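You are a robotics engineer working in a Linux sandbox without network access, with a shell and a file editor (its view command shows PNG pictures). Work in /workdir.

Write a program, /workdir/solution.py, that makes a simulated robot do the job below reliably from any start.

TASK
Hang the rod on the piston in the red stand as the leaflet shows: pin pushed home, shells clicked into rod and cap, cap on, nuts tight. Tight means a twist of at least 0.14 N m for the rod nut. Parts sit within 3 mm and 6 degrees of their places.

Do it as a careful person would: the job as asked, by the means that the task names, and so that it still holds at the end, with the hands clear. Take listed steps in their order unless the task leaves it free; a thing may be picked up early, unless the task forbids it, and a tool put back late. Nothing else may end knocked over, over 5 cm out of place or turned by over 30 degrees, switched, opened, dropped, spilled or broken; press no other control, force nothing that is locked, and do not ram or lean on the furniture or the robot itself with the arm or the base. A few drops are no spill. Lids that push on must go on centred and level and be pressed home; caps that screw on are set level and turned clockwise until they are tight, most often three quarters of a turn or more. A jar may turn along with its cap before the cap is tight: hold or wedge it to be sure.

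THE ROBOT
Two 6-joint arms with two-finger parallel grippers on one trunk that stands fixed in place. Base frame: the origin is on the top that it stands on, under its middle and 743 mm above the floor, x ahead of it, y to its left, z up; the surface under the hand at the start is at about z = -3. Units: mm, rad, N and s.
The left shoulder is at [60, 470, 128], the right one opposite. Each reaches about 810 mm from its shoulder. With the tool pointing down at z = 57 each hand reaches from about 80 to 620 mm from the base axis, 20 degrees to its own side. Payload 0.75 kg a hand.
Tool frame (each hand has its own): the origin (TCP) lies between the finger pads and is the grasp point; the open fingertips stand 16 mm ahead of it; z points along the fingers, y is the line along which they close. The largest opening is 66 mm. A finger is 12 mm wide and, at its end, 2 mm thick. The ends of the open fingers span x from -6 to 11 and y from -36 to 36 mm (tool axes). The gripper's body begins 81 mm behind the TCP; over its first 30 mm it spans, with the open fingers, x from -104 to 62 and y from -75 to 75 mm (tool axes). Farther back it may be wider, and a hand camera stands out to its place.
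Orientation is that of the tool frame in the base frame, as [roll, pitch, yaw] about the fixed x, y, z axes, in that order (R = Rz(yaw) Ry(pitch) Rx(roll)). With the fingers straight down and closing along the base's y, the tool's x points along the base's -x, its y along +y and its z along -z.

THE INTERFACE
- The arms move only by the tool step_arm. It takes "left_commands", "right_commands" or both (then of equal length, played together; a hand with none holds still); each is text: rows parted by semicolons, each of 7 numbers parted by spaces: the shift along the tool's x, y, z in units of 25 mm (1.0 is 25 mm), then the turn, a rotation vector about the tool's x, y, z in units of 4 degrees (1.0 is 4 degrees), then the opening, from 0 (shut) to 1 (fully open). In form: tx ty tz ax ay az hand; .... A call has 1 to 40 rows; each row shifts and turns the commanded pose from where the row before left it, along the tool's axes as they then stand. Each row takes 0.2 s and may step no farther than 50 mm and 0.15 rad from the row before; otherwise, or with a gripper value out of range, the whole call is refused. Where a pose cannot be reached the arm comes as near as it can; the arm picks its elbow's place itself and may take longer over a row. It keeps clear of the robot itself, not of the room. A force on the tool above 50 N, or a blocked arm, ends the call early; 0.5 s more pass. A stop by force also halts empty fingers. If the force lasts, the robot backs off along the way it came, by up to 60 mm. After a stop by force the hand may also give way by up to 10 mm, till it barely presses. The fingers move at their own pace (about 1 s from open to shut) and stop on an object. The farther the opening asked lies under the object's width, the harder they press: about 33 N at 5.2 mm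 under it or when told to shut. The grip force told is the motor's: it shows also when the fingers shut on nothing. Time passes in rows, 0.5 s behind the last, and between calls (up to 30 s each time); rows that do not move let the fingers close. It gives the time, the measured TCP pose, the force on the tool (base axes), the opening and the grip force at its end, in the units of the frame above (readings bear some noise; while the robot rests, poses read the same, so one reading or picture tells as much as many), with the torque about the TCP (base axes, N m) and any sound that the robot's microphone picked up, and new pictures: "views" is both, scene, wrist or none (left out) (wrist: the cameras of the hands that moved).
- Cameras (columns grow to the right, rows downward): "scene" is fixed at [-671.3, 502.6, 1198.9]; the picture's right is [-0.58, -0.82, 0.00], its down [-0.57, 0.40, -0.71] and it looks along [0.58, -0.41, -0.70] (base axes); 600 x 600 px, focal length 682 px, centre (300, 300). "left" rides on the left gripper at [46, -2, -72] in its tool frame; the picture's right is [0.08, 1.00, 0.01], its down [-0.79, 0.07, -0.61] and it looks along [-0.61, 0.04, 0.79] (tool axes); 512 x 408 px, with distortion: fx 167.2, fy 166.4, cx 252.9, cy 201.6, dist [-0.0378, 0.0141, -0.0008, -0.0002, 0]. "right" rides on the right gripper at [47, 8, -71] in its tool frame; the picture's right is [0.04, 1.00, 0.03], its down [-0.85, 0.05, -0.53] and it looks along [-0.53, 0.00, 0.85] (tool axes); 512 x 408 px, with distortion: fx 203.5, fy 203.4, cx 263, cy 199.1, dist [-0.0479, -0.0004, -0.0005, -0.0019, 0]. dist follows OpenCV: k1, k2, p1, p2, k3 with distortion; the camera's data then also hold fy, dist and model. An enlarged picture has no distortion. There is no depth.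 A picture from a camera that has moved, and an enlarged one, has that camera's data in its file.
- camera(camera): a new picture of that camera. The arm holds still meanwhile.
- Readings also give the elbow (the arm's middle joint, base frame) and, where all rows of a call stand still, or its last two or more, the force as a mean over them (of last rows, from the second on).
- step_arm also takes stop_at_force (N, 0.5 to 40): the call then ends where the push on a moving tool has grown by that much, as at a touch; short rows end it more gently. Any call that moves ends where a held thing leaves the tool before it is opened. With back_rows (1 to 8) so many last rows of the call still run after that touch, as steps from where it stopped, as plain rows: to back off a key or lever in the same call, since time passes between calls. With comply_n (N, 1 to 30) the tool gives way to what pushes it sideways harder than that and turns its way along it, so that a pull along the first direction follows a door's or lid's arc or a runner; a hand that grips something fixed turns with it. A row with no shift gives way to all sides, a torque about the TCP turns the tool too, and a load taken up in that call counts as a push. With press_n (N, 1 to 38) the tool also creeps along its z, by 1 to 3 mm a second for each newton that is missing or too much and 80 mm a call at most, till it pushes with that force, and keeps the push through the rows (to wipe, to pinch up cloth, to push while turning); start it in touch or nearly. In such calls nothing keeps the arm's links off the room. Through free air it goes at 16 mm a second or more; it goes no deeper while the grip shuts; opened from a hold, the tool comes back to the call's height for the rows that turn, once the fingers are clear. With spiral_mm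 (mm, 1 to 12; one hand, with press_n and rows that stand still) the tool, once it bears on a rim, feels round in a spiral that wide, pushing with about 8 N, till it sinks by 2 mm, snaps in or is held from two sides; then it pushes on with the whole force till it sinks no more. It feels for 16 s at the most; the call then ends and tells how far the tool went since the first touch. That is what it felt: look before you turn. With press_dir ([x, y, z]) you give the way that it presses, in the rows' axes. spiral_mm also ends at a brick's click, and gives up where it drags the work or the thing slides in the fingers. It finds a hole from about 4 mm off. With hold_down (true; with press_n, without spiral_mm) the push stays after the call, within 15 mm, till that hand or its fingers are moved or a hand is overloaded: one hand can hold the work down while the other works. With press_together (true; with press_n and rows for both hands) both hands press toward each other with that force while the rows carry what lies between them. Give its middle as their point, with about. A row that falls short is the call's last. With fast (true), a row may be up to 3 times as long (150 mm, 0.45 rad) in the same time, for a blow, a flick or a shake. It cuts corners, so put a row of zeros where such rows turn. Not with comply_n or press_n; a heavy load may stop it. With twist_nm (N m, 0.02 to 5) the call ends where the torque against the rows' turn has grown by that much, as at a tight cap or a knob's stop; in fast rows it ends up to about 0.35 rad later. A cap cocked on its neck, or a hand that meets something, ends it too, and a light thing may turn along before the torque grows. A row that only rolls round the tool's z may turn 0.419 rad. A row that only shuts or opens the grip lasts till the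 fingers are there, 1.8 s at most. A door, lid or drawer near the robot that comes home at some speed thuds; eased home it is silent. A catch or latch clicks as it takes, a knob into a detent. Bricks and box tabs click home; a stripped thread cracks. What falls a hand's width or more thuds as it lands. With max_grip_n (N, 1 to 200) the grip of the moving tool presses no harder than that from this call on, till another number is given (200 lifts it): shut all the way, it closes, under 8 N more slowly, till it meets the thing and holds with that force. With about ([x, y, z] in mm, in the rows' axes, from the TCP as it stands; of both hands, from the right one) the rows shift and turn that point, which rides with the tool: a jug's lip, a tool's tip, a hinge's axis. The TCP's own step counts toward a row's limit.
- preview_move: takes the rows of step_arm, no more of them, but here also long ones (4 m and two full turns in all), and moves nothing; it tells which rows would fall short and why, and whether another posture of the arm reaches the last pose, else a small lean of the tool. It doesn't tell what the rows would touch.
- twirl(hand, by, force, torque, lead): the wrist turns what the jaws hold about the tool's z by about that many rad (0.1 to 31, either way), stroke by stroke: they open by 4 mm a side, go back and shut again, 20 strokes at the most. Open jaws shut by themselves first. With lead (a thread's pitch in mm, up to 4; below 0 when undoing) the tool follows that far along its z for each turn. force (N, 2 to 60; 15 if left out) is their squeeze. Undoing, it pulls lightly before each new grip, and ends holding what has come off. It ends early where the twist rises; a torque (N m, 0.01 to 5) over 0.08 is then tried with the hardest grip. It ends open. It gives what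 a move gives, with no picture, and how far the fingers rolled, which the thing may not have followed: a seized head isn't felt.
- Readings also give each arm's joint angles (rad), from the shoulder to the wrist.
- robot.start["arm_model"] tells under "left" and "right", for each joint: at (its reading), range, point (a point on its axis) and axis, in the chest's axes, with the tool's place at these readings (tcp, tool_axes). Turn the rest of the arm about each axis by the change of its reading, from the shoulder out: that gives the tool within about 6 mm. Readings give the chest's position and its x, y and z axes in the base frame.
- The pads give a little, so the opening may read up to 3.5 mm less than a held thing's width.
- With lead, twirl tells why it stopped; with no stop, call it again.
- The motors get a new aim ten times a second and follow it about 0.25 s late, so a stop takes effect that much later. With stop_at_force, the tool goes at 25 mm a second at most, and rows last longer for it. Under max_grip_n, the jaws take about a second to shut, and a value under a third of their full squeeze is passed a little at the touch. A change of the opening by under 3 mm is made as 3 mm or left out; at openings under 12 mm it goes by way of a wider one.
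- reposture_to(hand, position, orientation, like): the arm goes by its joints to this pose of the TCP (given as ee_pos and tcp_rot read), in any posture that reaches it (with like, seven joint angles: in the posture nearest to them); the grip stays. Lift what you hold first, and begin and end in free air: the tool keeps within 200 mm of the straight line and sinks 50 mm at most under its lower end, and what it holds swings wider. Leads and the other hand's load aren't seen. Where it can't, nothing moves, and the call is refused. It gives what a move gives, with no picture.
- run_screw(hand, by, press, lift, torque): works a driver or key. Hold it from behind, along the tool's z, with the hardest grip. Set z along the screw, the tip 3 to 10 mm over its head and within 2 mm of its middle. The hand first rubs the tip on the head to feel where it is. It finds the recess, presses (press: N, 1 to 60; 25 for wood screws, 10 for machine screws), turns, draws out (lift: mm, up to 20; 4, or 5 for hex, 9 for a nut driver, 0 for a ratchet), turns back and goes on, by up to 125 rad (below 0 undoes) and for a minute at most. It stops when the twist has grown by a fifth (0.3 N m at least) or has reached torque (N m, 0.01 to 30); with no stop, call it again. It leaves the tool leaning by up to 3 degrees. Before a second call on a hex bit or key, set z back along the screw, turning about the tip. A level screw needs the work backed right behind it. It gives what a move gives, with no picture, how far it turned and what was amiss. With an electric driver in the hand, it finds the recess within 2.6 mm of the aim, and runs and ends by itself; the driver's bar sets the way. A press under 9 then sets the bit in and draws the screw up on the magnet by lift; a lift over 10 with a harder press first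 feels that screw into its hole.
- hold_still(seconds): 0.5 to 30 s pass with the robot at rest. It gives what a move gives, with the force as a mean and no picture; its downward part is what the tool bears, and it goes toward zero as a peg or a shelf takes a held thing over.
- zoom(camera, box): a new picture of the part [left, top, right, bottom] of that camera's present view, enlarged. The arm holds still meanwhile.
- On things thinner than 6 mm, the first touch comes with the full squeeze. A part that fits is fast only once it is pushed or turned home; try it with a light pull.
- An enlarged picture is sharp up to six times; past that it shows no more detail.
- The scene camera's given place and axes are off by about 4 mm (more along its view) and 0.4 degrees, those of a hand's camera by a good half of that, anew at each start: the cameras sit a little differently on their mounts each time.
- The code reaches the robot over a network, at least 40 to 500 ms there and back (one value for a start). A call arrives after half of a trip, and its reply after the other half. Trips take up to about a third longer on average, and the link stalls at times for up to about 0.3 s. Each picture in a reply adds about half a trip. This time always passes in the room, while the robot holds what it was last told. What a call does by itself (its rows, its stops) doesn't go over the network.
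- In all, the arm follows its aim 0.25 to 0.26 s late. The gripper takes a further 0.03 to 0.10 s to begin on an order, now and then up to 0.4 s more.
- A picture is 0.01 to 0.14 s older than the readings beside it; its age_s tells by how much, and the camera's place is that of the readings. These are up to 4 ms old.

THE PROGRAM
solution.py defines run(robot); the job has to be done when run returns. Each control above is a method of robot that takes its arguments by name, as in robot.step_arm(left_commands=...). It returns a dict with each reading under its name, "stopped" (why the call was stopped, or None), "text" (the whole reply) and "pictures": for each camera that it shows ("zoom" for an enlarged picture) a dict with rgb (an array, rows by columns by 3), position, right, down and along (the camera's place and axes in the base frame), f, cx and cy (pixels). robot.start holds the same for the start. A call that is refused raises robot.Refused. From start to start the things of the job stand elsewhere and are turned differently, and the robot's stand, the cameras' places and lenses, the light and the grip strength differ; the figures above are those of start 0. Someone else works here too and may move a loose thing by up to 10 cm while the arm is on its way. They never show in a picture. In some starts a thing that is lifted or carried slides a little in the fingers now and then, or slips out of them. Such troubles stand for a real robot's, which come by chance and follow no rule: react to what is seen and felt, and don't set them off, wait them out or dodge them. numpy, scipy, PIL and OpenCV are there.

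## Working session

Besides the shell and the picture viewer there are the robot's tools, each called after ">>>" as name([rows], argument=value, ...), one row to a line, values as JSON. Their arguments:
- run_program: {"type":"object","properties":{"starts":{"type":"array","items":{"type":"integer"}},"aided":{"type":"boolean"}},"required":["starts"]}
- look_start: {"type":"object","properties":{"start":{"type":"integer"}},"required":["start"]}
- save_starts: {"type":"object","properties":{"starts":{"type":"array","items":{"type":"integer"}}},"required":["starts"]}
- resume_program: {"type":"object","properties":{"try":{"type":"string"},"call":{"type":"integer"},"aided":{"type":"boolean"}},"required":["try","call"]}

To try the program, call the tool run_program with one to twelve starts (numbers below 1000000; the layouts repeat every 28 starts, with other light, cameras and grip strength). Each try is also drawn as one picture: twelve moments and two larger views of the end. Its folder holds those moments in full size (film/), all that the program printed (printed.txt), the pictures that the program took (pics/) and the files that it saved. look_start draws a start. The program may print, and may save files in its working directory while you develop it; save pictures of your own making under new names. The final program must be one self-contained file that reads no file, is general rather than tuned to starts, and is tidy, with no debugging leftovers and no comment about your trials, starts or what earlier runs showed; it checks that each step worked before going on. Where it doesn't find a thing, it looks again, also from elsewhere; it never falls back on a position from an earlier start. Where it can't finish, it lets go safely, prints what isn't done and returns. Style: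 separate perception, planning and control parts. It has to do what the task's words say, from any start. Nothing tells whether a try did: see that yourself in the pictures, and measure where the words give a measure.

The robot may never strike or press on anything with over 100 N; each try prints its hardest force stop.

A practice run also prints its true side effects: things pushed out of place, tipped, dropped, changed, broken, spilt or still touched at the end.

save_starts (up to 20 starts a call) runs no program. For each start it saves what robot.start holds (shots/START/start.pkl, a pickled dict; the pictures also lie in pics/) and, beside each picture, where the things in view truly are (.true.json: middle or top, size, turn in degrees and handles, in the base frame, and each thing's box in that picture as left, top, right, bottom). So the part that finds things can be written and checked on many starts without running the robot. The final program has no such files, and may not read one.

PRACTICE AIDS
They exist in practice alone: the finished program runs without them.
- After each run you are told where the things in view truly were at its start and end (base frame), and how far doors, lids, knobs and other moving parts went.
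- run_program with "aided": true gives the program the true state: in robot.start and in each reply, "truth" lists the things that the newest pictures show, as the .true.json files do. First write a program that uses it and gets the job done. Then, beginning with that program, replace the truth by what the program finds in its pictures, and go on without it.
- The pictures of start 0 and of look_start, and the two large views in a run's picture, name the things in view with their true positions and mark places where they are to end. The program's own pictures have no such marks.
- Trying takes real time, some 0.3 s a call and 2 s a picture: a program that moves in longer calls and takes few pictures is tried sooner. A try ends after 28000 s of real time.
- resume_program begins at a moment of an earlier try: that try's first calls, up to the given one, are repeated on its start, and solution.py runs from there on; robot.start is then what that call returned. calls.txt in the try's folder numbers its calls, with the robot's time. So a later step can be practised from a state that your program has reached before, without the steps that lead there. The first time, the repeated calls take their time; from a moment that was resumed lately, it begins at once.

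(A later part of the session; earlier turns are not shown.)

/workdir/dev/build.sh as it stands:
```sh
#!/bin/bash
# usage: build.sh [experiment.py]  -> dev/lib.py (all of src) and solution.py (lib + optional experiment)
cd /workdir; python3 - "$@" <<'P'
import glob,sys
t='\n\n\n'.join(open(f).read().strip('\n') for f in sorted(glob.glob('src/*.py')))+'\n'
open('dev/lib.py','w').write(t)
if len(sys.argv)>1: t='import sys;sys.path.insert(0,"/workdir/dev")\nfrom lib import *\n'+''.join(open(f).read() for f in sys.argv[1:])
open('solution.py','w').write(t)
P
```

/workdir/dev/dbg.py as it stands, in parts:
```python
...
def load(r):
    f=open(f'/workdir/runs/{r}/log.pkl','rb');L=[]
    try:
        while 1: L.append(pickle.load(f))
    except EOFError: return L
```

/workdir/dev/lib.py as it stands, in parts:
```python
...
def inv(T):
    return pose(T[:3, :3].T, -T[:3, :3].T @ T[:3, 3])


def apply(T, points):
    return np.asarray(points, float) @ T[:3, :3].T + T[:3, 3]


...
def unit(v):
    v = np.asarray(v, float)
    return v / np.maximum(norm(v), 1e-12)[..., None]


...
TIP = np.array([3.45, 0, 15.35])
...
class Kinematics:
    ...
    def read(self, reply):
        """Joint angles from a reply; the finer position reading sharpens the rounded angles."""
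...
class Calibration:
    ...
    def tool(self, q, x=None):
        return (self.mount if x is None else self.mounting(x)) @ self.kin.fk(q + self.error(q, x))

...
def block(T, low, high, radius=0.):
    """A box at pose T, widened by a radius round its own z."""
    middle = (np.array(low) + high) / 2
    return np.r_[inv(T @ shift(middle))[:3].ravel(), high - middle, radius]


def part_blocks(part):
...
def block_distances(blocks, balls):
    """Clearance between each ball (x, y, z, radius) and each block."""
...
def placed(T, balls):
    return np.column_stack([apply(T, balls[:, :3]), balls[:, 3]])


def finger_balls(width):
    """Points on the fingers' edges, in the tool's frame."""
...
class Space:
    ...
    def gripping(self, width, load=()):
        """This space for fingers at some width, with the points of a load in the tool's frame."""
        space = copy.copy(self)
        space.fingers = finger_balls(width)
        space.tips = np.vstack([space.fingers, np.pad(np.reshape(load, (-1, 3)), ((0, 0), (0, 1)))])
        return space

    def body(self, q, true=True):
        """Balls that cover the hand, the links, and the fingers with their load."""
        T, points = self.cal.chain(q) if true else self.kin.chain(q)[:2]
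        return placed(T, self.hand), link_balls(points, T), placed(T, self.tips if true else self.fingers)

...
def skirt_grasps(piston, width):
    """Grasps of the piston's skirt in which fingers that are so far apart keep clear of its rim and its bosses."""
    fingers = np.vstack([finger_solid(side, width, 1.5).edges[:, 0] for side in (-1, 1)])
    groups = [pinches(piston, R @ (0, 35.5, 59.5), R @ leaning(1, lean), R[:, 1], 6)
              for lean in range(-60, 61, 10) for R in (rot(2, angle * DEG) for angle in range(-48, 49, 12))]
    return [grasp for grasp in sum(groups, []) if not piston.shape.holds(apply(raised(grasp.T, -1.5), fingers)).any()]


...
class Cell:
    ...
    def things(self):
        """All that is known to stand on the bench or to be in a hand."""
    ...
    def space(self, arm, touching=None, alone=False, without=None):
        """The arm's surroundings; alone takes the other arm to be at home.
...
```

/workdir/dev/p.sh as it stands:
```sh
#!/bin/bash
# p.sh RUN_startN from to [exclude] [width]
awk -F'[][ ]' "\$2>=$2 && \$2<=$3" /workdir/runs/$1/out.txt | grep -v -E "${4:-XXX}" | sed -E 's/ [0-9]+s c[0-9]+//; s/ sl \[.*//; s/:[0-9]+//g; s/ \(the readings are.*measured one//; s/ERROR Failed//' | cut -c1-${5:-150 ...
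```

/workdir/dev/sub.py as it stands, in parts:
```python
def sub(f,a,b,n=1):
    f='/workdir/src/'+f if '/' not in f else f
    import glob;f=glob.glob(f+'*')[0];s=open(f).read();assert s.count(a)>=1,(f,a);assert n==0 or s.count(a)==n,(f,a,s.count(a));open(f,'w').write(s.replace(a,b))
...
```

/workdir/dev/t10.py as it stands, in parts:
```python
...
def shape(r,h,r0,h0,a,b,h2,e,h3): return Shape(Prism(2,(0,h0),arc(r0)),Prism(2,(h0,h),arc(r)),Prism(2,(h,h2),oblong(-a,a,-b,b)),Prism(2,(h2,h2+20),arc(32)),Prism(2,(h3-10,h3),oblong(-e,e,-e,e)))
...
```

```bash
cd /workdir; cat src/13_parts.py | sed -n 1,237p
```

```text
# Measures of a kit of size 1. Each part's x runs along the pin; z points from the piston to the nuts.
BORE_HEIGHT, BOSS_FACE = 41.9, 30.9
ROD_LENGTH, STUD_OFFSET, STUD_TOP = 124.5, 30.35, 157.6
PIN_HALF, PIN_RADIUS = 29.9, 9.45
SHELL_RADIUS, LUG_HEIGHT, CAP_HEIGHT = 22.8, 23.6, 30.7
NUT_HEIGHT, PITCH = 12.1, 1.25
PLATE_HEIGHT, PIN_REST_HEIGHT = 12., 21.5


def both_sides(solids):
    return [solid for side in (-1, 1) for solid in solids(side)]


def stand_solids():
    """The stand, from the bench up."""
    jaw = [(49.8, 91.7), (49.8, 109.5), (16.7, 109.5), (13.7, 106.5), (13.7, 97.6)]
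    return [Prism(2, (1.4, 10.55), oblong(-54.7, 54.7, -74.6, 74.6)),
            Prism(2, (11.3, 22.8), arc(46.3), arc(38.9))] + both_sides(lambda s: [
                Prism(0, (-12, 12), [(s * y, z) for y, z in jaw]),
                Prism(2, (11.3, 109.5), oblong(-11.8, 11.8, 49.9 * s, 61.65 * s)),
                *[Prism(2, (13.4, 17.7), hexagon(5.05, (x, 63.7 * s))) for x in (-43.8, 43.8)]])


def piston_solids():
    """The piston's bosses and skirt, placed like the stand."""
    return both_sides(lambda s: [
        Prism(0, (11.7 * s, BOSS_FACE * s), mirrored([(20.85, 27.2), (20.85, 51.7), (11.05, 58.35)]),
              arc(10.75, centre=(0, BORE_HEIGHT))),
        Prism(2, (27.2, 65.7), arc(37.9, 37.5 * s, 142.5 * s) + arc(33.7, 142.5 * s, 37.5 * s))])


def circlip_solids():
    """The opening in the circlip, in the piston's frame. The pin goes in along +x and stops there."""
    return [Prism(0, (BOSS_FACE + 1.2, BOSS_FACE + 1.35), arc(7.55, centre=(0, BORE_HEIGHT)))]


def rod_solids():
    """The rod, from the middle of its small end."""
    big_end = [(13.7, 90.8), (22.8, 96.3), (37.9, 108.5), (37.9, ROD_LENGTH)] + arc(22.85, 0, -90, (0, ROD_LENGTH))
    return [Prism(0, (-11.05, 11.05), arc(13.05), arc(10.6)),
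            Prism(0, (-10.4, 10.4), mirrored(big_end)),
            Prism(0, (-3, 3), mirrored([(7.05, 11), (10.7, 90.8)]))] + both_sides(lambda s: [
                Prism(0, (-8.95, 8.95), [(7.05 * s, 11), (10 * s, 9), (13.7 * s, 90.8), (10.7 * s, 90.8)]),
                Prism(2, (ROD_LENGTH, 142.5), arc(3.8, centre=(0, STUD_OFFSET * s))),
                Prism(2, (142.5, 156.6), arc(3.8, centre=(0, STUD_OFFSET * s)))])


def pin_solids(height=0.):
    outside, chamfer, inside = (arc(radius, centre=(0, height)) for radius in (PIN_RADIUS, 8.47, 5.3))
    return [Prism(0, (-28.95, 28.95), outside), Prism(0, (-PIN_HALF, PIN_HALF), chamfer, inside)]


def shell_solids():
    """A shell, from the middle of its circle, open toward +z."""
    return [Prism(0, (-9.5, 9.5), arc(SHELL_RADIUS, 0, -180) + arc(20.7, -180, 0))]


def cap_solids():
    """The cap, placed like a shell."""
    ring = mirrored([(11.1, -CAP_HEIGHT), (22.9, -20.5)] + arc(22.85, 0, -90))
    return [Prism(0, (-10.45, 10.45), ring)] + both_sides(lambda s: [
        Prism(2, (-LUG_HEIGHT, 0), mirrored([(10.35, 22.9 * s), (10.35, 35 * s), (6.9, 37.75 * s)]),
              arc(4.2, centre=(0, STUD_OFFSET * s)))])


def nut_solids():
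    """A nut, from the underside of its flange. The fingers find it narrowest along x."""
    return [Prism(2, (0, 1.5), arc(7.55), arc(4.1)), Prism(2, (1.5, NUT_HEIGHT), arc(6.9)[::4], arc(4.1))]


def box_solid(low, high):
    return Hull(corners(low, high))


def leaflet_solids():
    """The leaning sheet and its foot, from the middle of their common edge; the reader looks along +x."""
    return [Hull([(x + d, y, z) for x, z in ((0, 0), (147, 260)) for d in (0, 2) for y in (-206, 206)]),
            box_solid((0, -206, 0), (189, 206, 1))]


def tray_solids():
    return [box_solid((-19.9, -48.2, 0), (19.9, 48.2, 2.7))] + both_sides(lambda s: [
        box_solid((-11.6, 24.2 * s, 2.7), (11.6, 38 * s, 13.1)), box_solid((-11.6, 38.8 * s, 2.7), (11.6, 45.6 * s, 18.8))])


def cradle_solids():
    return [box_solid((-12, -80, 0), (12, 80, 2.7))] + both_sides(lambda s: [
        Prism(0, (-6, 6), np.add(mirrored([(24.7, 2.7), (24.7, 27), (21.7, 27), (0, 5.1)]), (42.4 * s, 0)))])


def pin_rest_solids():
    return [box_solid((-35, -18, 0), (35, 18, 2.7))] + both_sides(lambda s: [
        Prism(0, (18 * s, 26 * s), mirrored([(11, 2.7), (11, 16.2), (8, 16.2), (0, 8.2)]))])


def finger_solid(side, width=0., margin=0.):
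    """The front of a finger in the tool's frame."""
    outline = [(-1.6 - margin, 15.35 + margin, -0.15, 1.5), (8.5 + margin, 15.35 + margin, -0.15, 1.5),
               (17 + margin, -28, 4.45, 21), (-17.9 - margin, -28, 4.45, 21)]
    return Hull([(x, side * (width / 2 + y), z) for x, z, inner, outer in outline
                 for y in (inner - margin / 2, outer + margin)])


TIP = np.array([3.45, 0, 15.35])
FINGERS = {side: Shape(finger_solid(side, margin=0.8),
                       Hull([(x, side * y, z) for x, z in ((-19, -28), (19, -28), (29, -44), (29, -75), (-28, -75),
                                                           (-28, -50)) for y in (4.5, 27)])) for side in (-1, 1)}
PALM = Shape(box_solid((-20, -77, -102), (20, 77, -73)), box_solid((-116, -23, -140), (13, 23, -94)),
             box_solid((-35, -35, -220), (35, 35, -133)))
HAND_CAMERA = Shape(box_solid((-10, -10, -20), (10, 30, -1)))
LINK = Shape(box_solid((-32, -32, -30), (32, 32, 330)))
ARM_BASE = Shape(box_solid((-200, -100, -20), (100, 100, 60)))
MAST = Shape(Prism(2, (0, 500), arc(18)))
MAST_POSE = frame([-156, 0, 470], EY, [0, 0, 100])
MAST_FOOT = Shape(Prism(2, (0, 1), arc(55.3)), Prism(2, (1, 45), arc(50)), box_solid((-34, -34, 45), (34, 34, 64.5)),
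                  Prism(2, (64.5, 85), arc(32)), box_solid((-22, -22, 91), (22, 22, 101.5)))


class Part:
    """A thing on the bench and where it was last known to be."""

    def __init__(self, name, solids, weight=0., balance=(0, 0, 0), twins=(), rests=()):
        self.name, self.solids = name, solids
        self.twins = [np.eye(4), *twins]  # turns after which it looks the same
        self.rests = list(rests) or [np.eye(4)]  # the ways in which it can lie, the most usual first
        self.unit_load = weight, np.array(balance, float)
        self.T, self.base, self.seat = None, None, None
        self.lost = True  # it has to be looked for before it can be used
        self.resize(1.)

    def resize(self, size):
        self.size, self.shape = size, Shape(*self.solids, size=size)
        self.weight, self.balance = self.unit_load[0] * size ** 3, self.unit_load[1] * size
        self.extent, points = norm(self.shape.high - self.shape.low), self.shape.edges[:, 0]
        self.outline = points[np.unique(np.round(points / 9), axis=0, return_index=True)[1]]

    def corners(self):
        return apply(self.T, self.shape.corners)

    def middle(self):
        return apply(self.T, self.shape.middle)

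    def lying(self, rest, height=0.):
        """Its pose when it lies in one of its ways, with its middle over the origin."""
        x, y, _ = apply(rest, self.shape.middle)
        return shift([-x, -y, height - apply(rest, self.shape.corners)[:, 2].min()]) @ rest

    def ways(self, count=None):
        """Its poses in the most usual ways to lie, on the bench and on a plate or a rest."""
        return [self.lying(rest, height) for rest in self.rests[:count] for height in (0, PLATE_HEIGHT * self.size)]

    def offset(self, T):
        """Its shift and turn from pose T, in the axes of that pose."""
        return min((untwist(inv(T) @ self.T @ twin) for twin in self.twins), key=lambda x: norm(x[3:]))

    def found(self, T, base=None):
        """Notes its pose, and the part with which it moves from now on, if any."""
        self.T, self.lost, self.base, self.seat = T, False, base, base and inv(base.T) @ T


def lying_spread(T, length, angle):
    """The doubt in a pose, along its own axes, for a thing that can only have slid over the bench."""
    upright = np.abs(T[2, :3]) > 0.7
    return np.r_[np.where(upright, 0.5, length), np.where(upright, angle, 0.02)]


def merit(part, fit):
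    """How far a fit can be believed. Many things have the edges of a shell, so its lining has to be copper, too."""
    if part.name != 'shell':
        return fit.score
    lining, copper = part.size * np.array([(x, *point) for x in (-6, 0, 6) for point in arc(20.3, -165, -15)]), []
    for view in fit.views:
        points = apply(fit.T, lining[~part.shape.blocks(lining, apply(inv(fit.T), view.T[:3, 3]))])
        pixels = view.project(points[~view.hidden(points, part.shape)]).round().astype(int)
        copper += [view.rgb[row, column, 0] > 1.5 * view.rgb[row, column, 2] for column, row in pixels[view.holds(pixels)]]
    return fit.score * (0.72 if len(copper) < 8 else 0.85 if np.mean(copper) > 0.2 else 0.4)


def buried(fit, bodies):
    """Whether a fit reaches into other bodies, which are given as (shape, pose)."""
    points = apply(fit.T, fit.shape.edges[::3, 0])
    return np.any([shape.holds(apply(inv(T), points)) for shape, T in bodies], axis=0).mean() > 0.03


def measure(part, views, T, spread, slack, pivot=None):
    """Fits a part near pose T, or farther off if that suits it clearly better. A part that does not show is lost."""
    fit = Fit(part.shape, views, T, spread, slack, pivot)
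    for factor in (2, 4):
        if fit.score < SURE:
            wider = Fit(part.shape, views, T, factor * np.array(spread), slack, pivot)
            wider = Fit(part.shape, views, wider.T, spread, slack, pivot)
            fit = wider if wider.score > fit.score + 0.03 else fit
    if merit(part, fit) < CLEAR:
        part.lost = True
        raise Failed(f'the {part.name} is not where it should be')
    return fit


class Kit:
    """The parts of the job. They all come in one size."""

    def __init__(self):
        half_turn = [turn(2, np.pi)]
        upright, flat, overturned = (turn(1, angle * DEG) for angle in (0, 90, 180))
        self.size = 1.
        self.leaflet = Part('leaflet', leaflet_solids())
        self.tray = Part('tray', tray_solids(), twins=half_turn)
        self.cradle = Part('cradle', cradle_solids(), twins=half_turn)
        self.pin_rest = Part('pin rest', pin_rest_solids(), twins=half_turn)
        self.stand = Part('stand', stand_solids(), twins=half_turn)
        self.piston = Part('piston', piston_solids(), twins=half_turn)
        self.rod = Part('rod', rod_solids(), 3.5, (0, 0, 78), half_turn, [flat])
        self.pin = Part('pin', pin_solids(), 0.9, rests=[upright, flat],
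                        twins=[turn(2, i * np.pi) @ turn(0, i // 2 * 15 * DEG) for i in range(1, 48)])
        self.cap = Part('cap', cap_solids(), 1.6, (0, 0, -17), half_turn, [upright, flat, overturned, turn(0, np.pi / 2)])
        self.shells = [Part('shell', shell_solids(), 0.2, (0, 0, -14), half_turn, [upright, flat, overturned])
                       for _ in range(2)]
        self.nuts = [Part('nut', nut_solids(), 0.1, (0, 0, 6), [turn(2, i * np.pi / 3) for i in range(1, 6)],
                          [upright, flat, overturned]) for _ in range(2)]
        self.fixed = [self.stand, self.piston, self.tray, self.cradle, self.pin_rest]
        self.loose = [self.rod, self.pin, self.cap, *self.shells, *self.nuts]

    def resize(self, size):
        self.size = size
        for part in self.fixed + self.loose:
            part.resize(size)

    def bore(self):
        return self.piston.T @ shift(EZ * BORE_HEIGHT * self.size)

    def big_end(self):
        """The big end's middle in the rod's frame."""
        return shift(EZ * ROD_LENGTH * self.size)

    def stud(self, side, height=STUD_TOP):
        """A place on a stud in the rod's frame."""
        return shift(np.array([0, side * STUD_OFFSET, height]) * self.size)
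```

```bash
cd /workdir; cat dev/dbg.py | head -90; grep -E "grip|ERROR|DONE|CHECK" runs/040_start76/out.txt | cut -c1-140 | head -30
```

```text
"""development hooks: logs, overlays, checkpoints"""
import sys,os,time,pickle,glob,functools,traceback
import lib
from lib import *
np.set_printoptions(precision=2,suppress=True,linewidth=200)
S=dict(n=0,calls=0,t=0,out=None,quiet=0,truth={})
def log(*a): print('[%d %.0fs c%.0f]'%(S['calls'],S['t'],time.process_time()),*[' '.join(str(x).split()) if isinstance(x,np.ndarray) else ('%.2f'%x if isinstance(x,float) else x) for x in a],file=S['out'] or sys.stdout)
def tw(T): return untwist(T)*[1,1,1,57.3,57.3,57.3]
def overlay(f,s=1.):
    ims=[]
    for e in f.searches:
        v=f.views[e.index];im=cv2.resize((255*(v.rgb/255.)**.7).astype(np.uint8),None,fx=s,fy=s,interpolation=cv2.INTER_CUBIC)
        for (u,w),n,o in zip((e.uv+.5)*s-.5,e.normals,getattr(e,'found',e.length*0)/np.maximum(e.length,1e-3)):
            cv2.line(im,(int((u-1.5*n[1])*16),int((w+1.5*n[0])*16)),(int((u+1.5*n[1])*16),int((w-1.5*n[0])*16)),(0,255,0) if o>.4 else (255,0,255),1,cv2.LINE_AA,4)
        ims.append(im)
    ims+=[v.rgb for i,v in enumerate(f.views) if i not in [e.index for e in f.searches]]
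    return np.hstack([cv2.resize(i,(i.shape[1]*410//i.shape[0],410),interpolation=cv2.INTER_AREA) for i in ims[:4]])
class Rec:
    def __init__(s,robot): s.robot=robot;s.start=robot.start;s.Refused=robot.Refused;s.f=open('log.pkl','wb');s.put('start',{},robot.start)
    def __getstate__(s): return {}
    def __setstate__(s,d): pass
    def put(s,n,k,r):
        pickle.dump((n,S['calls'],k,{a:b for a,b in r.items() if a!='pictures'}),s.f);s.f.flush();S['t']=r.get('t',S['t'])
        if r.get('pictures') and r.get('truth'): S['seen']=r['truth'];A=S.setdefault('all',[]);A+=[t for t in r['truth'] if not any(t['name']==o['name'] and norm(np.subtract(t['centre'],o['centre']))<5 for o in A)]
        x=[l for l in r['text'].split('\n') if not l.startswith(('left_','right_','chest','t:','picture','saved')) and 'joints allow' not in l and l.strip()]
        if x and n not in('start','zoom','camera'): log('  >>',n,' | '.join(x)[:300])
    def __getattr__(s,n):
        def f(**k):
            S['calls']+=1;r=getattr(s.robot,n)(**k);s.put(n,k,r);return r
        return f
def wrap_(cls,name,after):
    f=getattr(cls,name)
    @functools.wraps(f)
    def g(self,*a,**k):
        c=S['calls'];r=f(self,*a,**k)
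        try: after(self,r,S['calls']-c,*a,**k)
        except Exception as e: log('logerr',name,repr(e))
        return r
    setattr(cls,name,g)
def fit_after(f,r,n,*a,**k):
    if S['quiet']: return
    S['n']+=1;who=sys._getframe(2).f_code.co_name;who=sys._getframe(3).f_code.co_name if who=='measure' else who;c=S.get('cell');nm=[p.name for p in ([c.kit.leaflet,*c.kit.fixed,*c.kit.loose] if c else []) if p.shape is f.shape]
    log('fit%d'%S['n'],who,*nm,'sc',float(f.score),[e.count for e in f.searches],f.x[:6]*[1,1,1,57.3,57.3,57.3],'sl',np.array([norm(f.slides[e.index])*e.pixel for e in f.searches]),*(['k',float(f.size)] if abs(f.size-1)>1e-3 else []))
    if S['out'] and f.views: cv2.imwrite('fit%03d.jpg'%S['n'],overlay(f)[...,::-1])
def install():
    wrap_(Fit,'__init__',fit_after)
    wrap_(Arm,'settle',lambda a,r,n,T,point=TIP,*x,**k:log('settle',a.hand,n,'err',apply(a.pose(),point)-apply(T,point),'deg',gap(a.pose(),T)[1]*57.3))
    wrap_(Arm,'push',lambda a,r,n,T,d,f,point=TIP,*x,**k:log('push',a.hand,n,'missing',float(r),'e',float(a.effort),'err',apply(a.pose(),point)-apply(T,point),'deg',gap(a.pose(),T)[1]*57.3,'F',a.link.readings[a.hand+'_wrist_force']))
    wrap_(Calibration,'learn',lambda c,r,n,m:norm(m(c.x))>7 and log('cal rejected',c.kin.hand,m(c.x)))
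    wrap_(Cell,'travel',lambda c,r,n,a,q,*x:n and log('travel',a.hand,a.q,a.pose()[:3,3].round()))
def begin(robot):
    S['out']=open('out.txt','w',buffering=1);install();return Rec(robot)
def save(obj,name):
    for v in S['cell'].bench.views: v.cache.clear()
    pickle.dump((obj,S['calls'],S['t'],S['n']),open('ck_%s.pkl'%name,'wb'));log('CHECKPOINT',name,'call',S['calls'])
def resume(robot):
    """loads the checkpoint that was saved at this moment of an earlier try"""
    for f in sorted(glob.glob('/workdir/runs/*/ck_*.key'),reverse=True):
        t,p=pickle.load(open(f,'rb'))
        if abs(t-robot.start['t'])<3 and norm(p-np.r_[robot.start['left_ee_pos'],robot.start['right_ee_pos']])<3:
            obj,S['calls'],S['t'],S['n']=pickle.load(open(f[:-3]+'pkl','rb'));c=S['cell']=getattr(obj,'cell',obj)
            log('resumed',f,t-robot.start['t']);c.link.robot=robot;c.link.readings={**c.link.readings,**robot.start};return obj,f.split('ck_')[-1][:-4]
    raise RuntimeError('no checkpoint')
_save=save
def save(obj,name):
    r=S['cell'].link.readings;pickle.dump((r['t'],np.r_[r['left_ee_pos'],r['right_ee_pos']]),open('ck_%s.key'%name,'wb'));_save(obj,name)
def truth(*names):
    for t in S.get('seen',[]):
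        if t['name'].split()[-1] in names: log('   TRUTH',t['name'],t['centre'],t['yaw'],t['tilt'],t['foot_top_z'])
def err():
    e=sys.exc_info();log('ERROR',repr(e[1])[:200],' < '.join('%s:%d'%(f.name,f.lineno) for f in traceback.extract_tb(e[2])[::-1] if f.name!='g'))
def rel():
    ps=[t for t in S.get('seen',[])+S.get('all',[]) if t['name'].endswith('piston')]
    if ps: log('   TRUTH',' '.join('%s%s y%d t%d'%(t['name'].split()[-1],(np.subtract(t['centre'],ps[0]['centre'])).astype(int),t['yaw']-ps[0]['yaw'],t['tilt']) for t in S['seen'] if t is not ps[0] and norm(np.subtract(t['centre'],ps[0]['centre'])[:2])<70))
def load(r):
    f=open(f'/workdir/runs/{r}/log.pkl','rb');L=[]
    try:
        while 1: L.append(pickle.load(f))
    except EOFError: return L
[87 269s c11] grip piston right dw -1.10
[119 320s c19] grip piston right dw -1.10
[150 378s c25] grip piston left dw -1.60
[175 421s c31] grip piston left dw -1.10
[210 483s c37] grip piston left dw -1.10
[218 500s c37] ERROR Failed('the left arm stopped: stopped in row 1 (left hand): the force on the tool passed its limit at 50 N (the reading
[237 539s c42] grip piston left dw -1.10
[258 582s c48] grip piston right dw -1.10
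[281 631s c54] grip piston left dw -1.10
[305 680s c60] grip piston right dw -1.10
[330 731s c67] grip piston left dw -1.10
[354 779s c73] grip piston right dw -1.10
[377 827s c79] grip piston left dw -1.10
[401 874s c84] grip piston right dw -1.10
[423 921s c90] grip piston left dw -1.10
[445 966s c96] grip piston right dw -1.10
[469 1015s c101] grip piston left dw -1.10
[492 1061s c106] grip piston right dw -1.10
[501 1071s c107] ERROR Failed('the piston does not turn') turn_piston:2603 < attempt:2493
[518 1113s c112] grip piston left dw -1.10
[543 1160s c117] grip piston right dw -1.10
[566 1206s c122] grip piston left dw -1.10
[588 1248s c127] grip piston right dw -1.10
[610 1292s c132] grip piston left dw -1.10
[634 1338s c137] grip piston right dw -1.10
[657 1385s c143] grip piston left dw -1.10
[681 1431s c148] grip piston right dw -1.10
[704 1476s c153] grip piston left dw -1.10
[728 1522s c158] grip piston right dw -1.10
[750 1567s c164] grip piston left dw -1.10
```

```bash
cd /workdir; cat dev/t24.py dev/tl.py; sed -n 1,30p runs/040_start76/out.txt | cut -c1-150
```

```text
"""pin cost both ways, and swivel plans"""
from dbg import *
import tr
for n in map(int,sys.argv[1:]):
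    c=tr.fake(n);j=Job.__new__(Job);j.cell=c;kit=j.kit=c.kit;j.hands=Handler(c);P=j.planner=j.hands.planner;t=time.time()
    cs=[j.pin_cost(kit.piston.T@w) for w in kit.stand.twins];out=['%d: %.0f/%.0f'%(n,*cs)]
    if cs[0]>cs[1]+8:
        F=kit.piston.T@turn(2,np.pi)
        for _ in range(9):
            a=untwist(inv(kit.piston.T)@F)[5]
            if abs(a)<0.04: break
            p=P.swivel(kit.piston,a)
            if not p: out.append('none');break
            m=p[0];tip=apply(m.path[0]@m.grasp.T,TIP)-kit.stand.T[:3,3];out.append('L%d %s%d@%d/c%.0f'%(np.arccos(-m.grasp.T[2,2])/DEG+.5,m.arm.hand[0],untwist(inv(m.path[0])@m.path[-1])[5]/DEG,np.arctan2(tip[1],tip[0])/DEG,m.cost));kit.piston.T=m.path[-1]
        out.append('%ds'%(time.time()-t))
    print(*out,end=' | ',flush=True)
"""tl.py RUN ck l|r from to : tip path in the bore's frame, with force"""
from dbg import *
r,ck,h,a,b=sys.argv[1:6];c=pickle.load(open(f'/workdir/runs/{r}/ck_{ck}.pkl','rb'))[0].cell;arm=c.arms[h=='r'];B=inv(c.kit.bore());o=[]
for n,i,k,x in load(r):
    if int(a)<=i<=int(b) and n=='step_arm' and arm.hand+'_commands' in k:
        p=apply(B@arm.cal.tool(arm.kin.read(x)),TIP);F=B[:3,:3]@x[arm.hand+'_wrist_force'];o.append('%.1f,%.1f,%.1f|%.0f,%.0f,%.0f'%(*p,*F))
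print(*o)
[70 235s c1] resumed /workdir/runs/039_start76/ck_1.key -2.90
[71 250s c10] travel right [ 1.07 0.54 1.31 0.76 1.38 -1.81] [175. 18. 118.]
[76 252s c11] fit5 sight piston sc 0.50 [341, 306, 256] [ 0.14 0.34 -0.23 0.01 0. 0.04] sl [0.32 0.37 0.29]
[80 257s c11] fit6 sight piston sc 0.51 [301, 306, 258] [ 0.14 0.28 -0.27 0.01 0.03 0. ] sl [0.22 0.39 0.27]
[83 263s c11] settle right 2 err [ 0.28 -0.41 0.32] deg 0.18
[86 267s c11] push right 3 missing -1.57 e 1.12 err [-0.82 -1.75 -2. ] deg 0.46 F [-1.3, -3.3, 1.4]
[87 269s c11] grip piston right dw -1.10
[100 291s c12] fit7 sight piston sc 0.50 [308, 300, 221] [ 0.38 0.4 -0.38 0.04 0.06 3.99] sl [0.1 0.46 0.3 ]
[103 291s c12] fit8 measure_base stand sc 0.47 [387, 517, 370] [ 0.05 0.02 -0.04 0. 0. 0.01] sl [0.42 0.39 0.12]
[103 291s c12] fit9 measure_base piston sc 0.49 [307, 300, 224] [-0.03 -0.1 -0. -0.02 0.01 -0.04] sl [0.46 0.41 0.14]
[104 304s c18] travel right [ 1.07 0.55 1.29 0.76 1.4 -1.8 ] [176. 19. 118.]
[109 306s c18] fit10 sight piston sc 0.50 [304, 294, 221] [ 0.2 -0.22 0.04 -0.05 -0.05 -0.3 ] sl [0.28 0.35 0.08]
[113 310s c19] fit11 sight piston sc 0.49 [298, 295, 224] [-0.27 0.35 -0.21 0.01 0.07 0.11] sl [0.12 0.45 0.37]
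[116 316s c19] settle right 2 err [-0.33 -0.21 0.83] deg 0.34
[118 319s c19] push right 2 missing 0.26 e 0.00 err [0.31 0.42 0.24] deg 0.24 F [0.0, -0.4, 1.9]
[119 320s c19] grip piston right dw -1.10
[132 342s c19] fit12 sight piston sc 0.52 [277, 284, 232] [ 0.08 0.72 -0.14 -0.08 0.06 3.55] sl [0.12 0.26 0.25]
[135 342s c19] fit13 measure_base stand sc 0.49 [309, 569, 363] [ 0.04 -0. -0.01 -0.02 0.01 -0. ] sl [0.39 0.32 0.1 ]
[135 342s c19] fit14 measure_base piston sc 0.51 [266, 284, 232] [-0.06 -0.14 0.01 -0.03 0.01 0.06] sl [0.37 0.22 0.12]
[136 357s c24] travel right [-0.02 -0.35 1.45 0.01 1.85 -0.01] [ 313. -478. 367.]
[137 362s c24] travel left [-1.14 0.2 1.77 -0.54 0.92 -1.92] [173. 21. 123.]
[141 364s c25] fit15 sight piston sc 0.54 [215, 231] [ 0.2 -0.2 0.18 0.01 -0.16 0.33] sl [0.17 0.12]
[144 368s c25] fit16 sight piston sc 0.53 [187, 232] [-0.27 0.08 -0.11 0.05 0.05 -0.04] sl [0.16 0.12]
[146 373s c25] settle left 1 err [ 0.56 0.4 -0.02] deg 0.18
[149 377s c25] push left 3 missing -0.24 e 1.50 err [-0.64 0.28 -0.24] deg 0.25 F [-2.7, 6.3, -0.4]
[150 378s c25] grip piston left dw -1.60
[161 398s c25] fit17 sight piston sc 0.50 [219, 260] [-0.38 -0.2 0.13 0.04 -0.15 -5.86] sl [0.24 0.17]
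[163 398s c26] fit18 measure_base stand sc 0.53 [428, 367] [ 0. 0.01 -0.01 -0.02 -0. -0. ] sl [0.22 0.14]
[163 398s c26] fit19 measure_base piston sc 0.49 [219, 260] [ 0.12 -0.12 -0.01 -0.05 0.02 0.01] sl [0.06 0.22]
[164 408s c30] travel left [-1.13 0.21 1.75 -0.55 0.95 -1.85] [173. 20. 123.]
```

```bash
cd /workdir; dev/p.sh 040_start76 164 262 'measure_base' 130 | head -50; ls runs/040_start76 | head -5; ls runs/040_start76/pics | sed -n 1,5p; cat src/22_space.py | sed -n 1,140p
```

```text
[164] travel left [-1.13 0.21 1.75 -0.55 0.95 -1.85] [173. 20. 123.]
[168] fit20 sight piston sc 0.55 [210, 260] [-0.01 -0.06 -0.21 0.08 0.05 -0.01]
[171] fit21 sight piston sc 0.54 [231, 260] [ 0.23 -0.11 0.1 -0.01 -0. -0.07]
[173] settle left 1 err [ 0.13 -0.33 0.49] deg 0.26
[174] push left 1 missing -0.06 e 0.00 err [ 0.69 0.55 -0.55] deg 0.16 F [-2.1, 6.1, 0.6]
[175] grip piston left dw -1.10
[185] fit22 sight piston sc 0.51 [218, 260] [-0.09 -0.4 0.2 0.07 -0.05 -3.16]
[188] travel left [-0.9 0.33 1.94 -1.31 1.07 2.17] [188. 29. 99.]
[192] fit25 sight piston sc 0.48 [301, 262] [ 0.29 0.27 -0.31 -0.12 -0.14 -0.04]
[195] fit26 sight piston sc 0.47 [300, 262] [-0.06 -0.02 -0.02 -0.01 0.06 -0.01]
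[205] settle left 9 err [ 4.73 -1.48 6.42] deg 1.03
[209] push left 4 missing 7.65 e 2.00 err [6.18 0.62 7.83] deg 1.31 F [10.9, 3.2, 30.8]
[210] grip piston left dw -1.10
[218]   >> step_arm stops so far: 1, the hardest at 50 N | stopped in row 1 (left hand): the force on the tool passed its limit at
[218] ('the left arm stopped: stopped in row 1 (left hand): the force on the tool passed its limit at 50 N') check < send < set_fi
[218]    TRUTH 
[219]   >> step_arm stops so far: 1, the hardest at 50 N
[220]   >> step_arm stops so far: 1, the hardest at 50 N
[221]   >> step_arm stops so far: 1, the hardest at 50 N
[222]   >> step_arm stops so far: 1, the hardest at 50 N
[223]   >> step_arm stops so far: 1, the hardest at 50 N
[224]   >> step_arm stops so far: 1, the hardest at 50 N
[225]   >> step_arm stops so far: 1, the hardest at 50 N
[226]   >> step_arm stops so far: 1, the hardest at 50 N
[226] travel left [-1.04 0.47 1.45 -0.75 1.32 -1.3 ] [181. -4. 114.]
[227]   >> step_arm stops so far: 1, the hardest at 50 N
[230] fit27 sight piston sc 0.54 [236, 263] [ 0.13 -0. -0.16 0.13 0.05 0.14]
[231]   >> step_arm stops so far: 1, the hardest at 50 N
[233] fit28 sight piston sc 0.54 [226, 263] [-0.07 -0.18 -0.06 0. 0.01 -0. ]
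[234]   >> step_arm stops so far: 1, the hardest at 50 N
[234] settle left 0 err [ 0.28 -0.35 1.13] deg 0.29
[235]   >> step_arm stops so far: 1, the hardest at 50 N
[236]   >> step_arm stops so far: 1, the hardest at 50 N
[236] push left 2 missing 0.10 e 0.00 err [-0.31 -0.26 0.47] deg 0.20 F [4.0, -7.3, -1.6]
[237]   >> step_arm stops so far: 1, the hardest at 50 N
[237] grip piston left dw -1.10
[238]   >> step_arm stops so far: 1, the hardest at 50 N
[239]   >> step_arm stops so far: 1, the hardest at 50 N
[240]   >> step_arm stops so far: 1, the hardest at 50 N
[241]   >> step_arm stops so far: 1, the hardest at 50 N
[242]   >> step_arm stops so far: 1, the hardest at 50 N
[244] fit29 sight piston sc 0.56 [218, 238] [-0.18 -0.62 -0.45 0.1 0.04 -5.33]
[247]   >> step_arm stops so far: 1, the hardest at 50 N
[247] travel left [ 0. -0.35 1.45 0. 1.85 -0. ] [322. 468. 369.]
[248]   >> step_arm stops so far: 1, the hardest at 50 N
[248] travel right [ 0.99 0.53 1.45 0.96 1.32 -1.91] [184. 8. 106.]
[249]   >> step_arm stops so far: 1, the hardest at 50 N
[252] fit32 sight piston sc 0.48 [316, 241] [ 0.06 -0.3 -0.12 -0.08 -0.12 0.07]
[253]   >> step_arm stops so far: 1, the hardest at 50 N
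[255] fit33 sight piston sc 0.47 [284, 238] [-0.13 -0.09 -0.12 0.08 0.03 -0.08]
calls.txt
ck_2.key
ck_2.pkl
ck_3.key
ck_3.pkl
093_zoom.json
093_zoom.png
097_right.json
097_right.png
098_zoom.json
def block(T, low, high, radius=0.):
    """A box at pose T, widened by a radius round its own z."""
    middle = (np.array(low) + high) / 2
    return np.r_[inv(T @ shift(middle))[:3].ravel(), high - middle, radius]


def part_blocks(part):
    if part.name != 'leaflet':
        return [block(part.T, *box) for box in part.shape.boxes]
    (top, half, height), depth = part.shape.boxes[0, 1], part.shape.high[0]
    sheet = part.T @ turn(1, np.arctan2(top, height))
    return [block(sheet, (-4, -half - 4, 0), (12, half + 4, np.hypot(top, height) + 4)),
            block(part.T, (top / 2, -half, 0), (depth, half, height / 2)),
            block(part.T, (top * 0.8, -half, 0), (depth, half, height * 0.8)), block(part.T, *part.shape.boxes[1])]


def robot_blocks(foot, shoulders):
    """The mast, whose foot has the given pose, and the arms' bases."""
    blocks = [block(foot, (0, 0, -20), (0, 0, 45), 50), block(foot, (-29, -29, 0), (29, 29, 65), 5),
              block(foot, (0, 0, 0), (0, 0, 102), 32), block(foot @ MAST_POSE, (0, 0, 0), (0, 0, 800), 18)]
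    for x, y, _ in shoulders:
        at = shift([x, y, 0])
        blocks += [block(at, (-20, -7, 0), (12, 7, 84), 98), block(at, (0, 0, 0), (0, 0, 97), 92),
                   block(at, (0, 0, 0), (0, 0, 160), 55), block(at, (-200, -105, -20), (105, 105, 12))]
    return blocks


def block_distances(blocks, balls):
    """Clearance between each ball (x, y, z, radius) and each block."""
    frames = blocks[:, :12].reshape(-1, 4)
    d = np.abs(balls[:, :3] @ frames[:, :3].T + frames[:, 3]).reshape(len(balls), -1, 3) - blocks[:, 12:15]

    def join(a, b):
        return np.where((a > 0) & (b > 0), np.sqrt(a * a + b * b), np.maximum(a, b))
    return join(join(d[..., 0], d[..., 1]) - blocks[:, 15], d[..., 2]) - balls[:, 3:]


def ball_clearance(a, b):
    return np.min(cdist(a[:, :3], b[:, :3]) - a[:, 3:] - b[:, 3], initial=1000)


def placed(T, balls):
    return np.column_stack([apply(T, balls[:, :3]), balls[:, 3]])


def finger_balls(width):
    """Points on the fingers' edges, in the tool's frame."""
    z = np.array([15.35, 8, 0, -9, -19, -30, -42, -55])
    xs = [np.interp(z, [-50, -34, 15.35], x) for x in ([-27, -20.5, -1.6], [0, 0, 3.5], [28.5, 19, 8.5])]
    inner, outer = 0.1 * (15.35 - z), np.interp(z, [-55, -33, 15.35], [27.5, 24, 1.5])
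    lines = [(xs[0], inner), (xs[2], inner)] + [(x, outer) for x in xs]
    return np.vstack([np.column_stack([x, side * (width / 2 + y), z, (15.35 - z) / 25])
                      for side in (-1, 1) for x, y in lines])


def hand_balls(seat):
    """The gripper's rail, motor, camera bracket and camera, in the tool's frame."""
    return np.array([(x, y, -88, 20) for x in (-8, 8) for y in np.linspace(-64, 64, 7)]
                    + [(x, y, -99, 16) for x in (-26, 20) for y in (-35, 0, 35)]
                    + [(-22, 0, -115, 31), (0, 0, -118, 30), (-55, 0, -122, 23)]
                    + [(x, y, z, 23) for x, z in ((-78, -121), (-100, -112)) for y in (-9, 9)]
                    + [(*apply(seat, [0, 0, -11]), 16)])


def link_balls(points, T):
    """The wrist, the forearm and the upper arm."""
    shoulder, elbow, wrist = points[1:4]
    runs = ((wrist + T[:3, 2] * 50, wrist, [42] * 3), (wrist * 0.85 + elbow * 0.15, elbow, [38, 38, 32, 32, 32, 36, 50]),
            (elbow * 0.85 + shoulder * 0.15, elbow * 0.4 + shoulder * 0.6, [40] * 4))
    return np.vstack([np.column_stack([np.linspace(a, b, len(radii)), radii]) for a, b, radii in runs])


class Space:
    """What one arm has to keep clear of.

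    Only the fingers and the load may come up to the blocks that are there to be touched.
    """

    SWEEP = np.array([520, 520, 420, 220, 220, 120])  # mm that the hand moves per rad of each joint

    def __init__(self, arm, blocks, touched, balls):
        self.cal, self.kin, self.shunned = arm.cal, arm.kin, arm.shunned
        self.blocks, self.hard, self.balls = np.array(blocks + touched), len(blocks), balls
        self.guarded = np.array(robot_blocks(np.eye(4), [self.kin.shoulder]))
        self.hand, self.fingers, self.tips = hand_balls(arm.cal.seat()), None, None

    def gripping(self, width, load=()):
        """This space for fingers at some width, with the points of a load in the tool's frame."""
        space = copy.copy(self)
        space.fingers = finger_balls(width)
        space.tips = np.vstack([space.fingers, np.pad(np.reshape(load, (-1, 3)), ((0, 0), (0, 1)))])
        return space

    def body(self, q, true=True):
        """Balls that cover the hand, the links, and the fingers with their load."""
        T, points = self.cal.chain(q) if true else self.kin.chain(q)[:2]
        return placed(T, self.hand), link_balls(points, T), placed(T, self.tips if true else self.fingers)

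    def clearance(self, q):
        """The least room round the arm; the robot guards its own body by the uncorrected readings."""
        hand, links, tips = self.body(q)
        own = ball_clearance(np.vstack([hand, tips]), links[3:]) - 10
        return min(block_distances(self.blocks, np.vstack([hand, links[:-2]])).min(),
                   block_distances(self.blocks[:self.hard], tips).min(),
                   3 * block_distances(self.guarded, np.vstack(self.body(q, False)[::2])).min() - 6,
                   ball_clearance(np.vstack([hand, links, tips]), self.balls), 3 * own)

    def strain(self, q):
        """Cost of a posture: near the joints' ends, with a straight wrist, stretched out or unlucky before."""
        room = np.minimum(q - self.kin.low, self.kin.high - q)
        return (np.sum(np.maximum(1 - room / 0.25, 0)) * 2 + np.interp(abs(q[4]), [0.2, 0.25, 0.45], [99, 3, 0])
                + max(0.9 - q[2], 0) * 3 + 0.15 * abs(q[3]) + 0.05 * abs(q[5]) + 0.2 * (q[4] < 0)
                + sum(3 * np.exp(-norm(q - bad) / 0.4) for bad in self.shunned))

    def least_strain(self, T):
        postures = (self.kin.ik(T, bend) for bend in (1, -1))
        return min((self.strain(q) for q in postures if self.kin.within_limits(q)), default=np.inf)

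    def rate(self, poses):
        """Cost of passing through some tool poses in one posture, and the joints at the first."""
        best = np.inf, None
        for bend in (1, -1):
            joints = list(itertools.takewhile(lambda q: q is not None, (self.cal.reading(T, bend) for T in poses)))
            if len(joints) < len(poses) or np.abs(np.diff(joints, axis=0)).max(initial=0) > 0.8:
                continue
            cost = max(self.strain(q) for q in joints)
            if cost < best[0]:
                room = min(self.clearance(q) for q in joints)
                cost += 6 * np.exp(-room / 5) + 0.5 * np.exp(-room / 25) + 5 * max(-room, 0)
                if room > -4 and cost < best[0]:
                    best = cost, joints[0]
        return best

    def route(self, start, goal, margin=22):
        """Corners of a clear path through joint space; it needs less room close to its ends."""
        ends = [(q, self.clearance(q) - 3) for q in (start, goal)]

        def reach(a, b):
            """The farthest clear point on the way from a to b."""
            length, done, last = max(norm((b - a) * self.SWEEP), 1e-6), 0., a
```

```bash
cd /workdir/dev; cat > t26.py <<'E'
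from dbg import *
r='040_start76'
c=pickle.load(open(f'/workdir/runs/039_start76/ck_1.pkl','rb'))[0].cell;arm=c.arms[0];kit=c.kit
L=load(r)
for n,i,k,x in L:
    if 195<=i<=210 and n=='step_arm':
        T=inv(kit.stand.T)@arm.cal.tool(arm.kin.read(x))
        print(i,apply(T,TIP),'z',T[:3,2],'y',T[:3,1],x['left_wrist_force'],x['left_width'])
        if i==205:
            fb=placed(T,finger_balls(x['left_width']))
            bl=np.array([block(np.eye(4),*b) for b in kit.stand.shape.boxes]);d=block_distances(bl,fb);j=np.unravel_index(d.argmin(),d.shape);print('   stand',d.min(),fb[j[0]],kit.stand.shape.boxes[j[1]].ravel())
print(kit.size)
E
PYTHONPATH=.:$PYTHONPATH python3 t26.py; ls ../runs/040_start76/pics | grep png | awk -F_ '$1>=185 && $1<=200' | head; ls ../runs/040_start76/fit02[56].jpg
```

```text
196 [ 36.7  -22.07  73.13] z [-0.54 -0.69 -0.49] y [ 0.79 -0.62  0.01] [-1.4, 6.9, 6.8] 17.6
197 [ 35.89 -23.02  73.23] z [-0.54 -0.69 -0.48] y [ 0.79 -0.62  0.  ] [3.2, 4.2, 10.6] 17.3
198 [ 35.87 -23.16  73.21] z [-0.54 -0.69 -0.48] y [ 0.79 -0.62  0.01] [3.0, 3.8, 14.8] 17.6
199 [ 35.77 -23.14  73.2 ] z [-0.54 -0.69 -0.48] y [ 0.79 -0.62  0.01] [3.7, 5.8, 15.4] 17.3
200 [ 35.73 -23.06  73.05] z [-0.54 -0.69 -0.49] y [ 0.79 -0.62  0.  ] [2.6, 4.9, 17.0] 17.3
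201 [ 35.84 -23.16  72.95] z [-0.54 -0.69 -0.49] y [ 0.79 -0.62  0.  ] [4.7, 7.1, 19.8] 17.3
202 [ 35.83 -23.19  73.05] z [-0.54 -0.69 -0.49] y [ 0.78 -0.62  0.01] [7.0, 5.9, 23.4] 17.8
203 [ 35.87 -23.2   72.95] z [-0.54 -0.69 -0.49] y [ 0.78 -0.62  0.01] [5.7, 6.7, 23.7] 17.6
204 [ 35.87 -23.2   72.95] z [-0.54 -0.69 -0.49] y [ 0.78 -0.62  0.01] [8.0, 5.9, 26.8] 17.6
205 [ 35.88 -23.18  72.94] z [-0.54 -0.69 -0.49] y [ 0.78 -0.62  0.01] [8.7, 6.9, 29.1] 17.6
   stand 13.92211047983406 [ 28.73  19.02 114.34   1.81] [-13.    14.84  99.33  13.    53.95 118.61]
206 [ 35.71 -22.98  72.85] z [-0.54 -0.69 -0.49] y [ 0.79 -0.62  0.01] [11.6, -0.5, 29.3] 17.0
207 [ 35.67 -22.99  72.88] z [-0.54 -0.69 -0.49] y [ 0.79 -0.62  0.01] [10.2, 1.1, 28.7] 17.0
208 [ 35.55 -22.98  72.88] z [-0.54 -0.69 -0.49] y [ 0.79 -0.62  0.01] [10.5, 0.2, 29.5] 16.7
209 [ 35.71 -23.11  72.85] z [-0.53 -0.69 -0.49] y [ 0.79 -0.62  0.01] [10.9, 3.2, 30.8] 17.0
210 [ 31.1  -22.86  73.26] z [-0.54 -0.69 -0.49] y [ 0.78 -0.62  0.01] [7.1, 1.9, 30.1] 5.4
1.0832373552664247
192_zoom.png
193_zoom.png
194_zoom.png
195_zoom.png
198_left.png
199_zoom.png
200_zoom.png
../runs/040_start76/fit025.jpg
../runs/040_start76/fit026.jpg
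```

View /workdir/runs/040_start76/fit026.jpg

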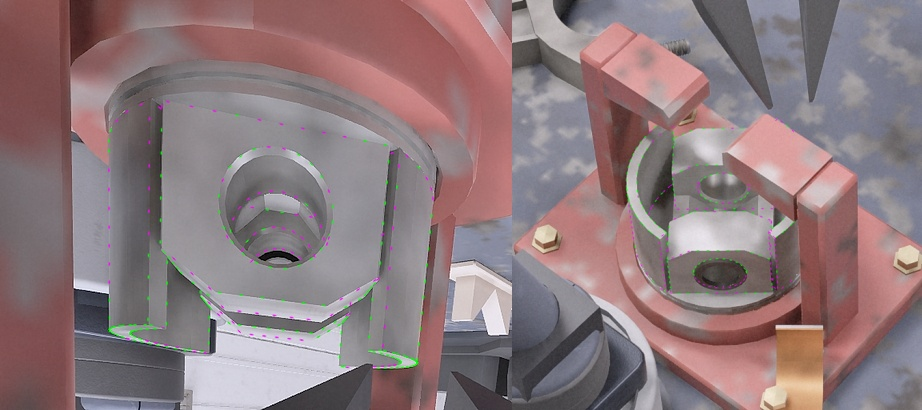

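```bash
cd /workdir/dev; cat > t26.py <<'E'
from dbg import *
r='040_start76'
c=pickle.load(open(f'/workdir/runs/039_start76/ck_1.pkl','rb'))[0].cell;arm=c.arms[0];kit=c.kit
L=load(r)
for n,i,k,x in L:
    if i in(196,205) and n=='step_arm':
        q=arm.kin.read(x);sp=c.space(arm,[kit.piston]).gripping(x['left_width'])
        print(x['left_wrist_force'],x['left_wrist_torque'],arm.cal.tool(q)[:3,3])
        for nm,b in zip(('hand','links','tips'),sp.body(q)):
            o=[]
            for p in c.things():
                d=block_distances(np.array(part_blocks(p)),b);j=np.unravel_index(d.argmin(),d.shape)
                if d.min()<25:o.append((p.name,round(d.min(),1),apply(inv(arm.cal.tool(q)),b[j[0],:3]).round()))
            print(i,nm,o)
        F=np.array(x['left_wrist_force']);M=np.array(x['left_wrist_torque'])*1000
        T=arm.cal.tool(q);print('line of action in tool',T[:3,:3].T@np.cross(F,M)/(F@F),T[:3,:3].T@unit(F))
E
PYTHONPATH=.:$PYTHONPATH python3 t26.py
```

```text
[-1.4, 6.9, 6.8] [0.17, 0.04, -0.08] [161.83  -9.66  77.42]
196 hand [('stand', np.float64(14.2), array([ -8., -64., -88.]))]
196 links []
196 tips [('stand', np.float64(14.6), array([-19., -31., -30.])), ('piston', np.float64(5.5), array([  8., -10.,  15.]))]
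line of action in tool [ 12.8  -13.51   3.28] [-0.38 -0.54 -0.75]
[8.7, 6.9, 29.1] [0.21, 0.29, -0.16] [161.04 -10.75  77.2 ]
205 hand [('stand', np.float64(13.1), array([ -8., -64., -88.]))]
205 links []
205 tips [('stand', np.float64(13.9), array([-19., -31., -30.])), ('piston', np.float64(5.2), array([  8., -10.,  15.]))]
line of action in tool [ -1.01 -12.5   -0.69] [-0.65  0.09 -0.76]
```

```bash
cd /workdir/dev; cat sub.py; cat > /tmp/p.py <<'E'
from sub import *
sub('23',"range(-48, 49, 12)","range(-24, 25, 8)")
E
PYTHONPATH=.:$PYTHONPATH python3 /tmp/p.py; ./build.sh dev/e11.py; OMP_NUM_THREADS=1 PYTHONPATH=.:$PYTHONPATH python3 t24.py 9 20
```

```text
def sub(f,a,b,n=1):
    f='/workdir/src/'+f if '/' not in f else f
    import glob;f=glob.glob(f+'*')[0];s=open(f).read();assert s.count(a)>=1,(f,a);assert n==0 or s.count(a)==n,(f,a,s.count(a));open(f,'w').write(s.replace(a,b))
def between(f,a,b,new):
    import glob;f=glob.glob('/workdir/src/'+f+'*')[0];s=open(f).read();i=s.index(a);j=s.index(b,i) if b else len(s);open(f,'w').write(s[:i]+new+s[j:])
9: inf/2 L50 l39@-77/c5 L40 l22@-61/c5 L40 l22@-55/c7 L20 l22@-164/c11 L40 r28@29/c5 L60 r33@33/c4 L50 r11@51/c8 32s | 20: inf/3 L50 r-33@75/c5 L40 r-28@65/c6 L30 r-22@53/c7 L10 r-16@-17/c11 L40 l-39@-26/c5 L40 l-39@-25/c6 28s | 
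```

```bash
cd /workdir; cat runs/03[4-9]*/out.txt | grep -v '>>' | grep -B1 ' grip ' | grep -v '^--' | paste - - | awk '/ push /{for(i=1;i<=NF;i++){if($i=="missing")m=$(i+1); if($i=="grip")g=$(i+1)}; if(m>0.6) print g,m}' | sort | head -20; cat runs/03[4-9]*/out.txt | grep ' settle ' | sed -E 's/.*settle [a-z]+ ([0-9]+) err \[(.*)\] deg.*/\1 \2/' | awk '{e=sqrt($2*$2+$3*$3+$4*$4); n++; if(e>1.8) print $0} END{print n}' | head -30
```

```text
piston 1.59
piston 12.88
piston 2.98
piston 3.81
piston 3.86
piston 4.30
piston 4.34
piston 5.88
piston 6.68
piston 6.98
piston 8.70
piston 9.32
piston 9.77
shell 6.02
3 0.25 0.36 1.88
9 3.95 1.57 1.1 
9 -0.1 1.81 0.58
9 -1.09 0.25 1.65
9 3.98 0.17 2.51
9  6.65 1.74 10.93
9 3.67 2.07 8.84
9 4.05 1.82 1.9 
9 -2.63 -2.18 3.58
9  4.67 -2.05 9.55
9  0.68 1.13 -3.72
9  3.62 -0.66 3.75
9  4.72 -0.64 3.8 
9 2.76 1.6 2.79
9  2.2 -0.75 1.92
9  7.44 -0.22 9.26
9  7.16 -1.04 4.43
9  7.38 -2.08 11.63
9  4.01 -3.69 9.53
9 2.04 1.47 2.36
5 -0.67 0.38 2.07
9  3.28 0.66 -0.04
1414
```

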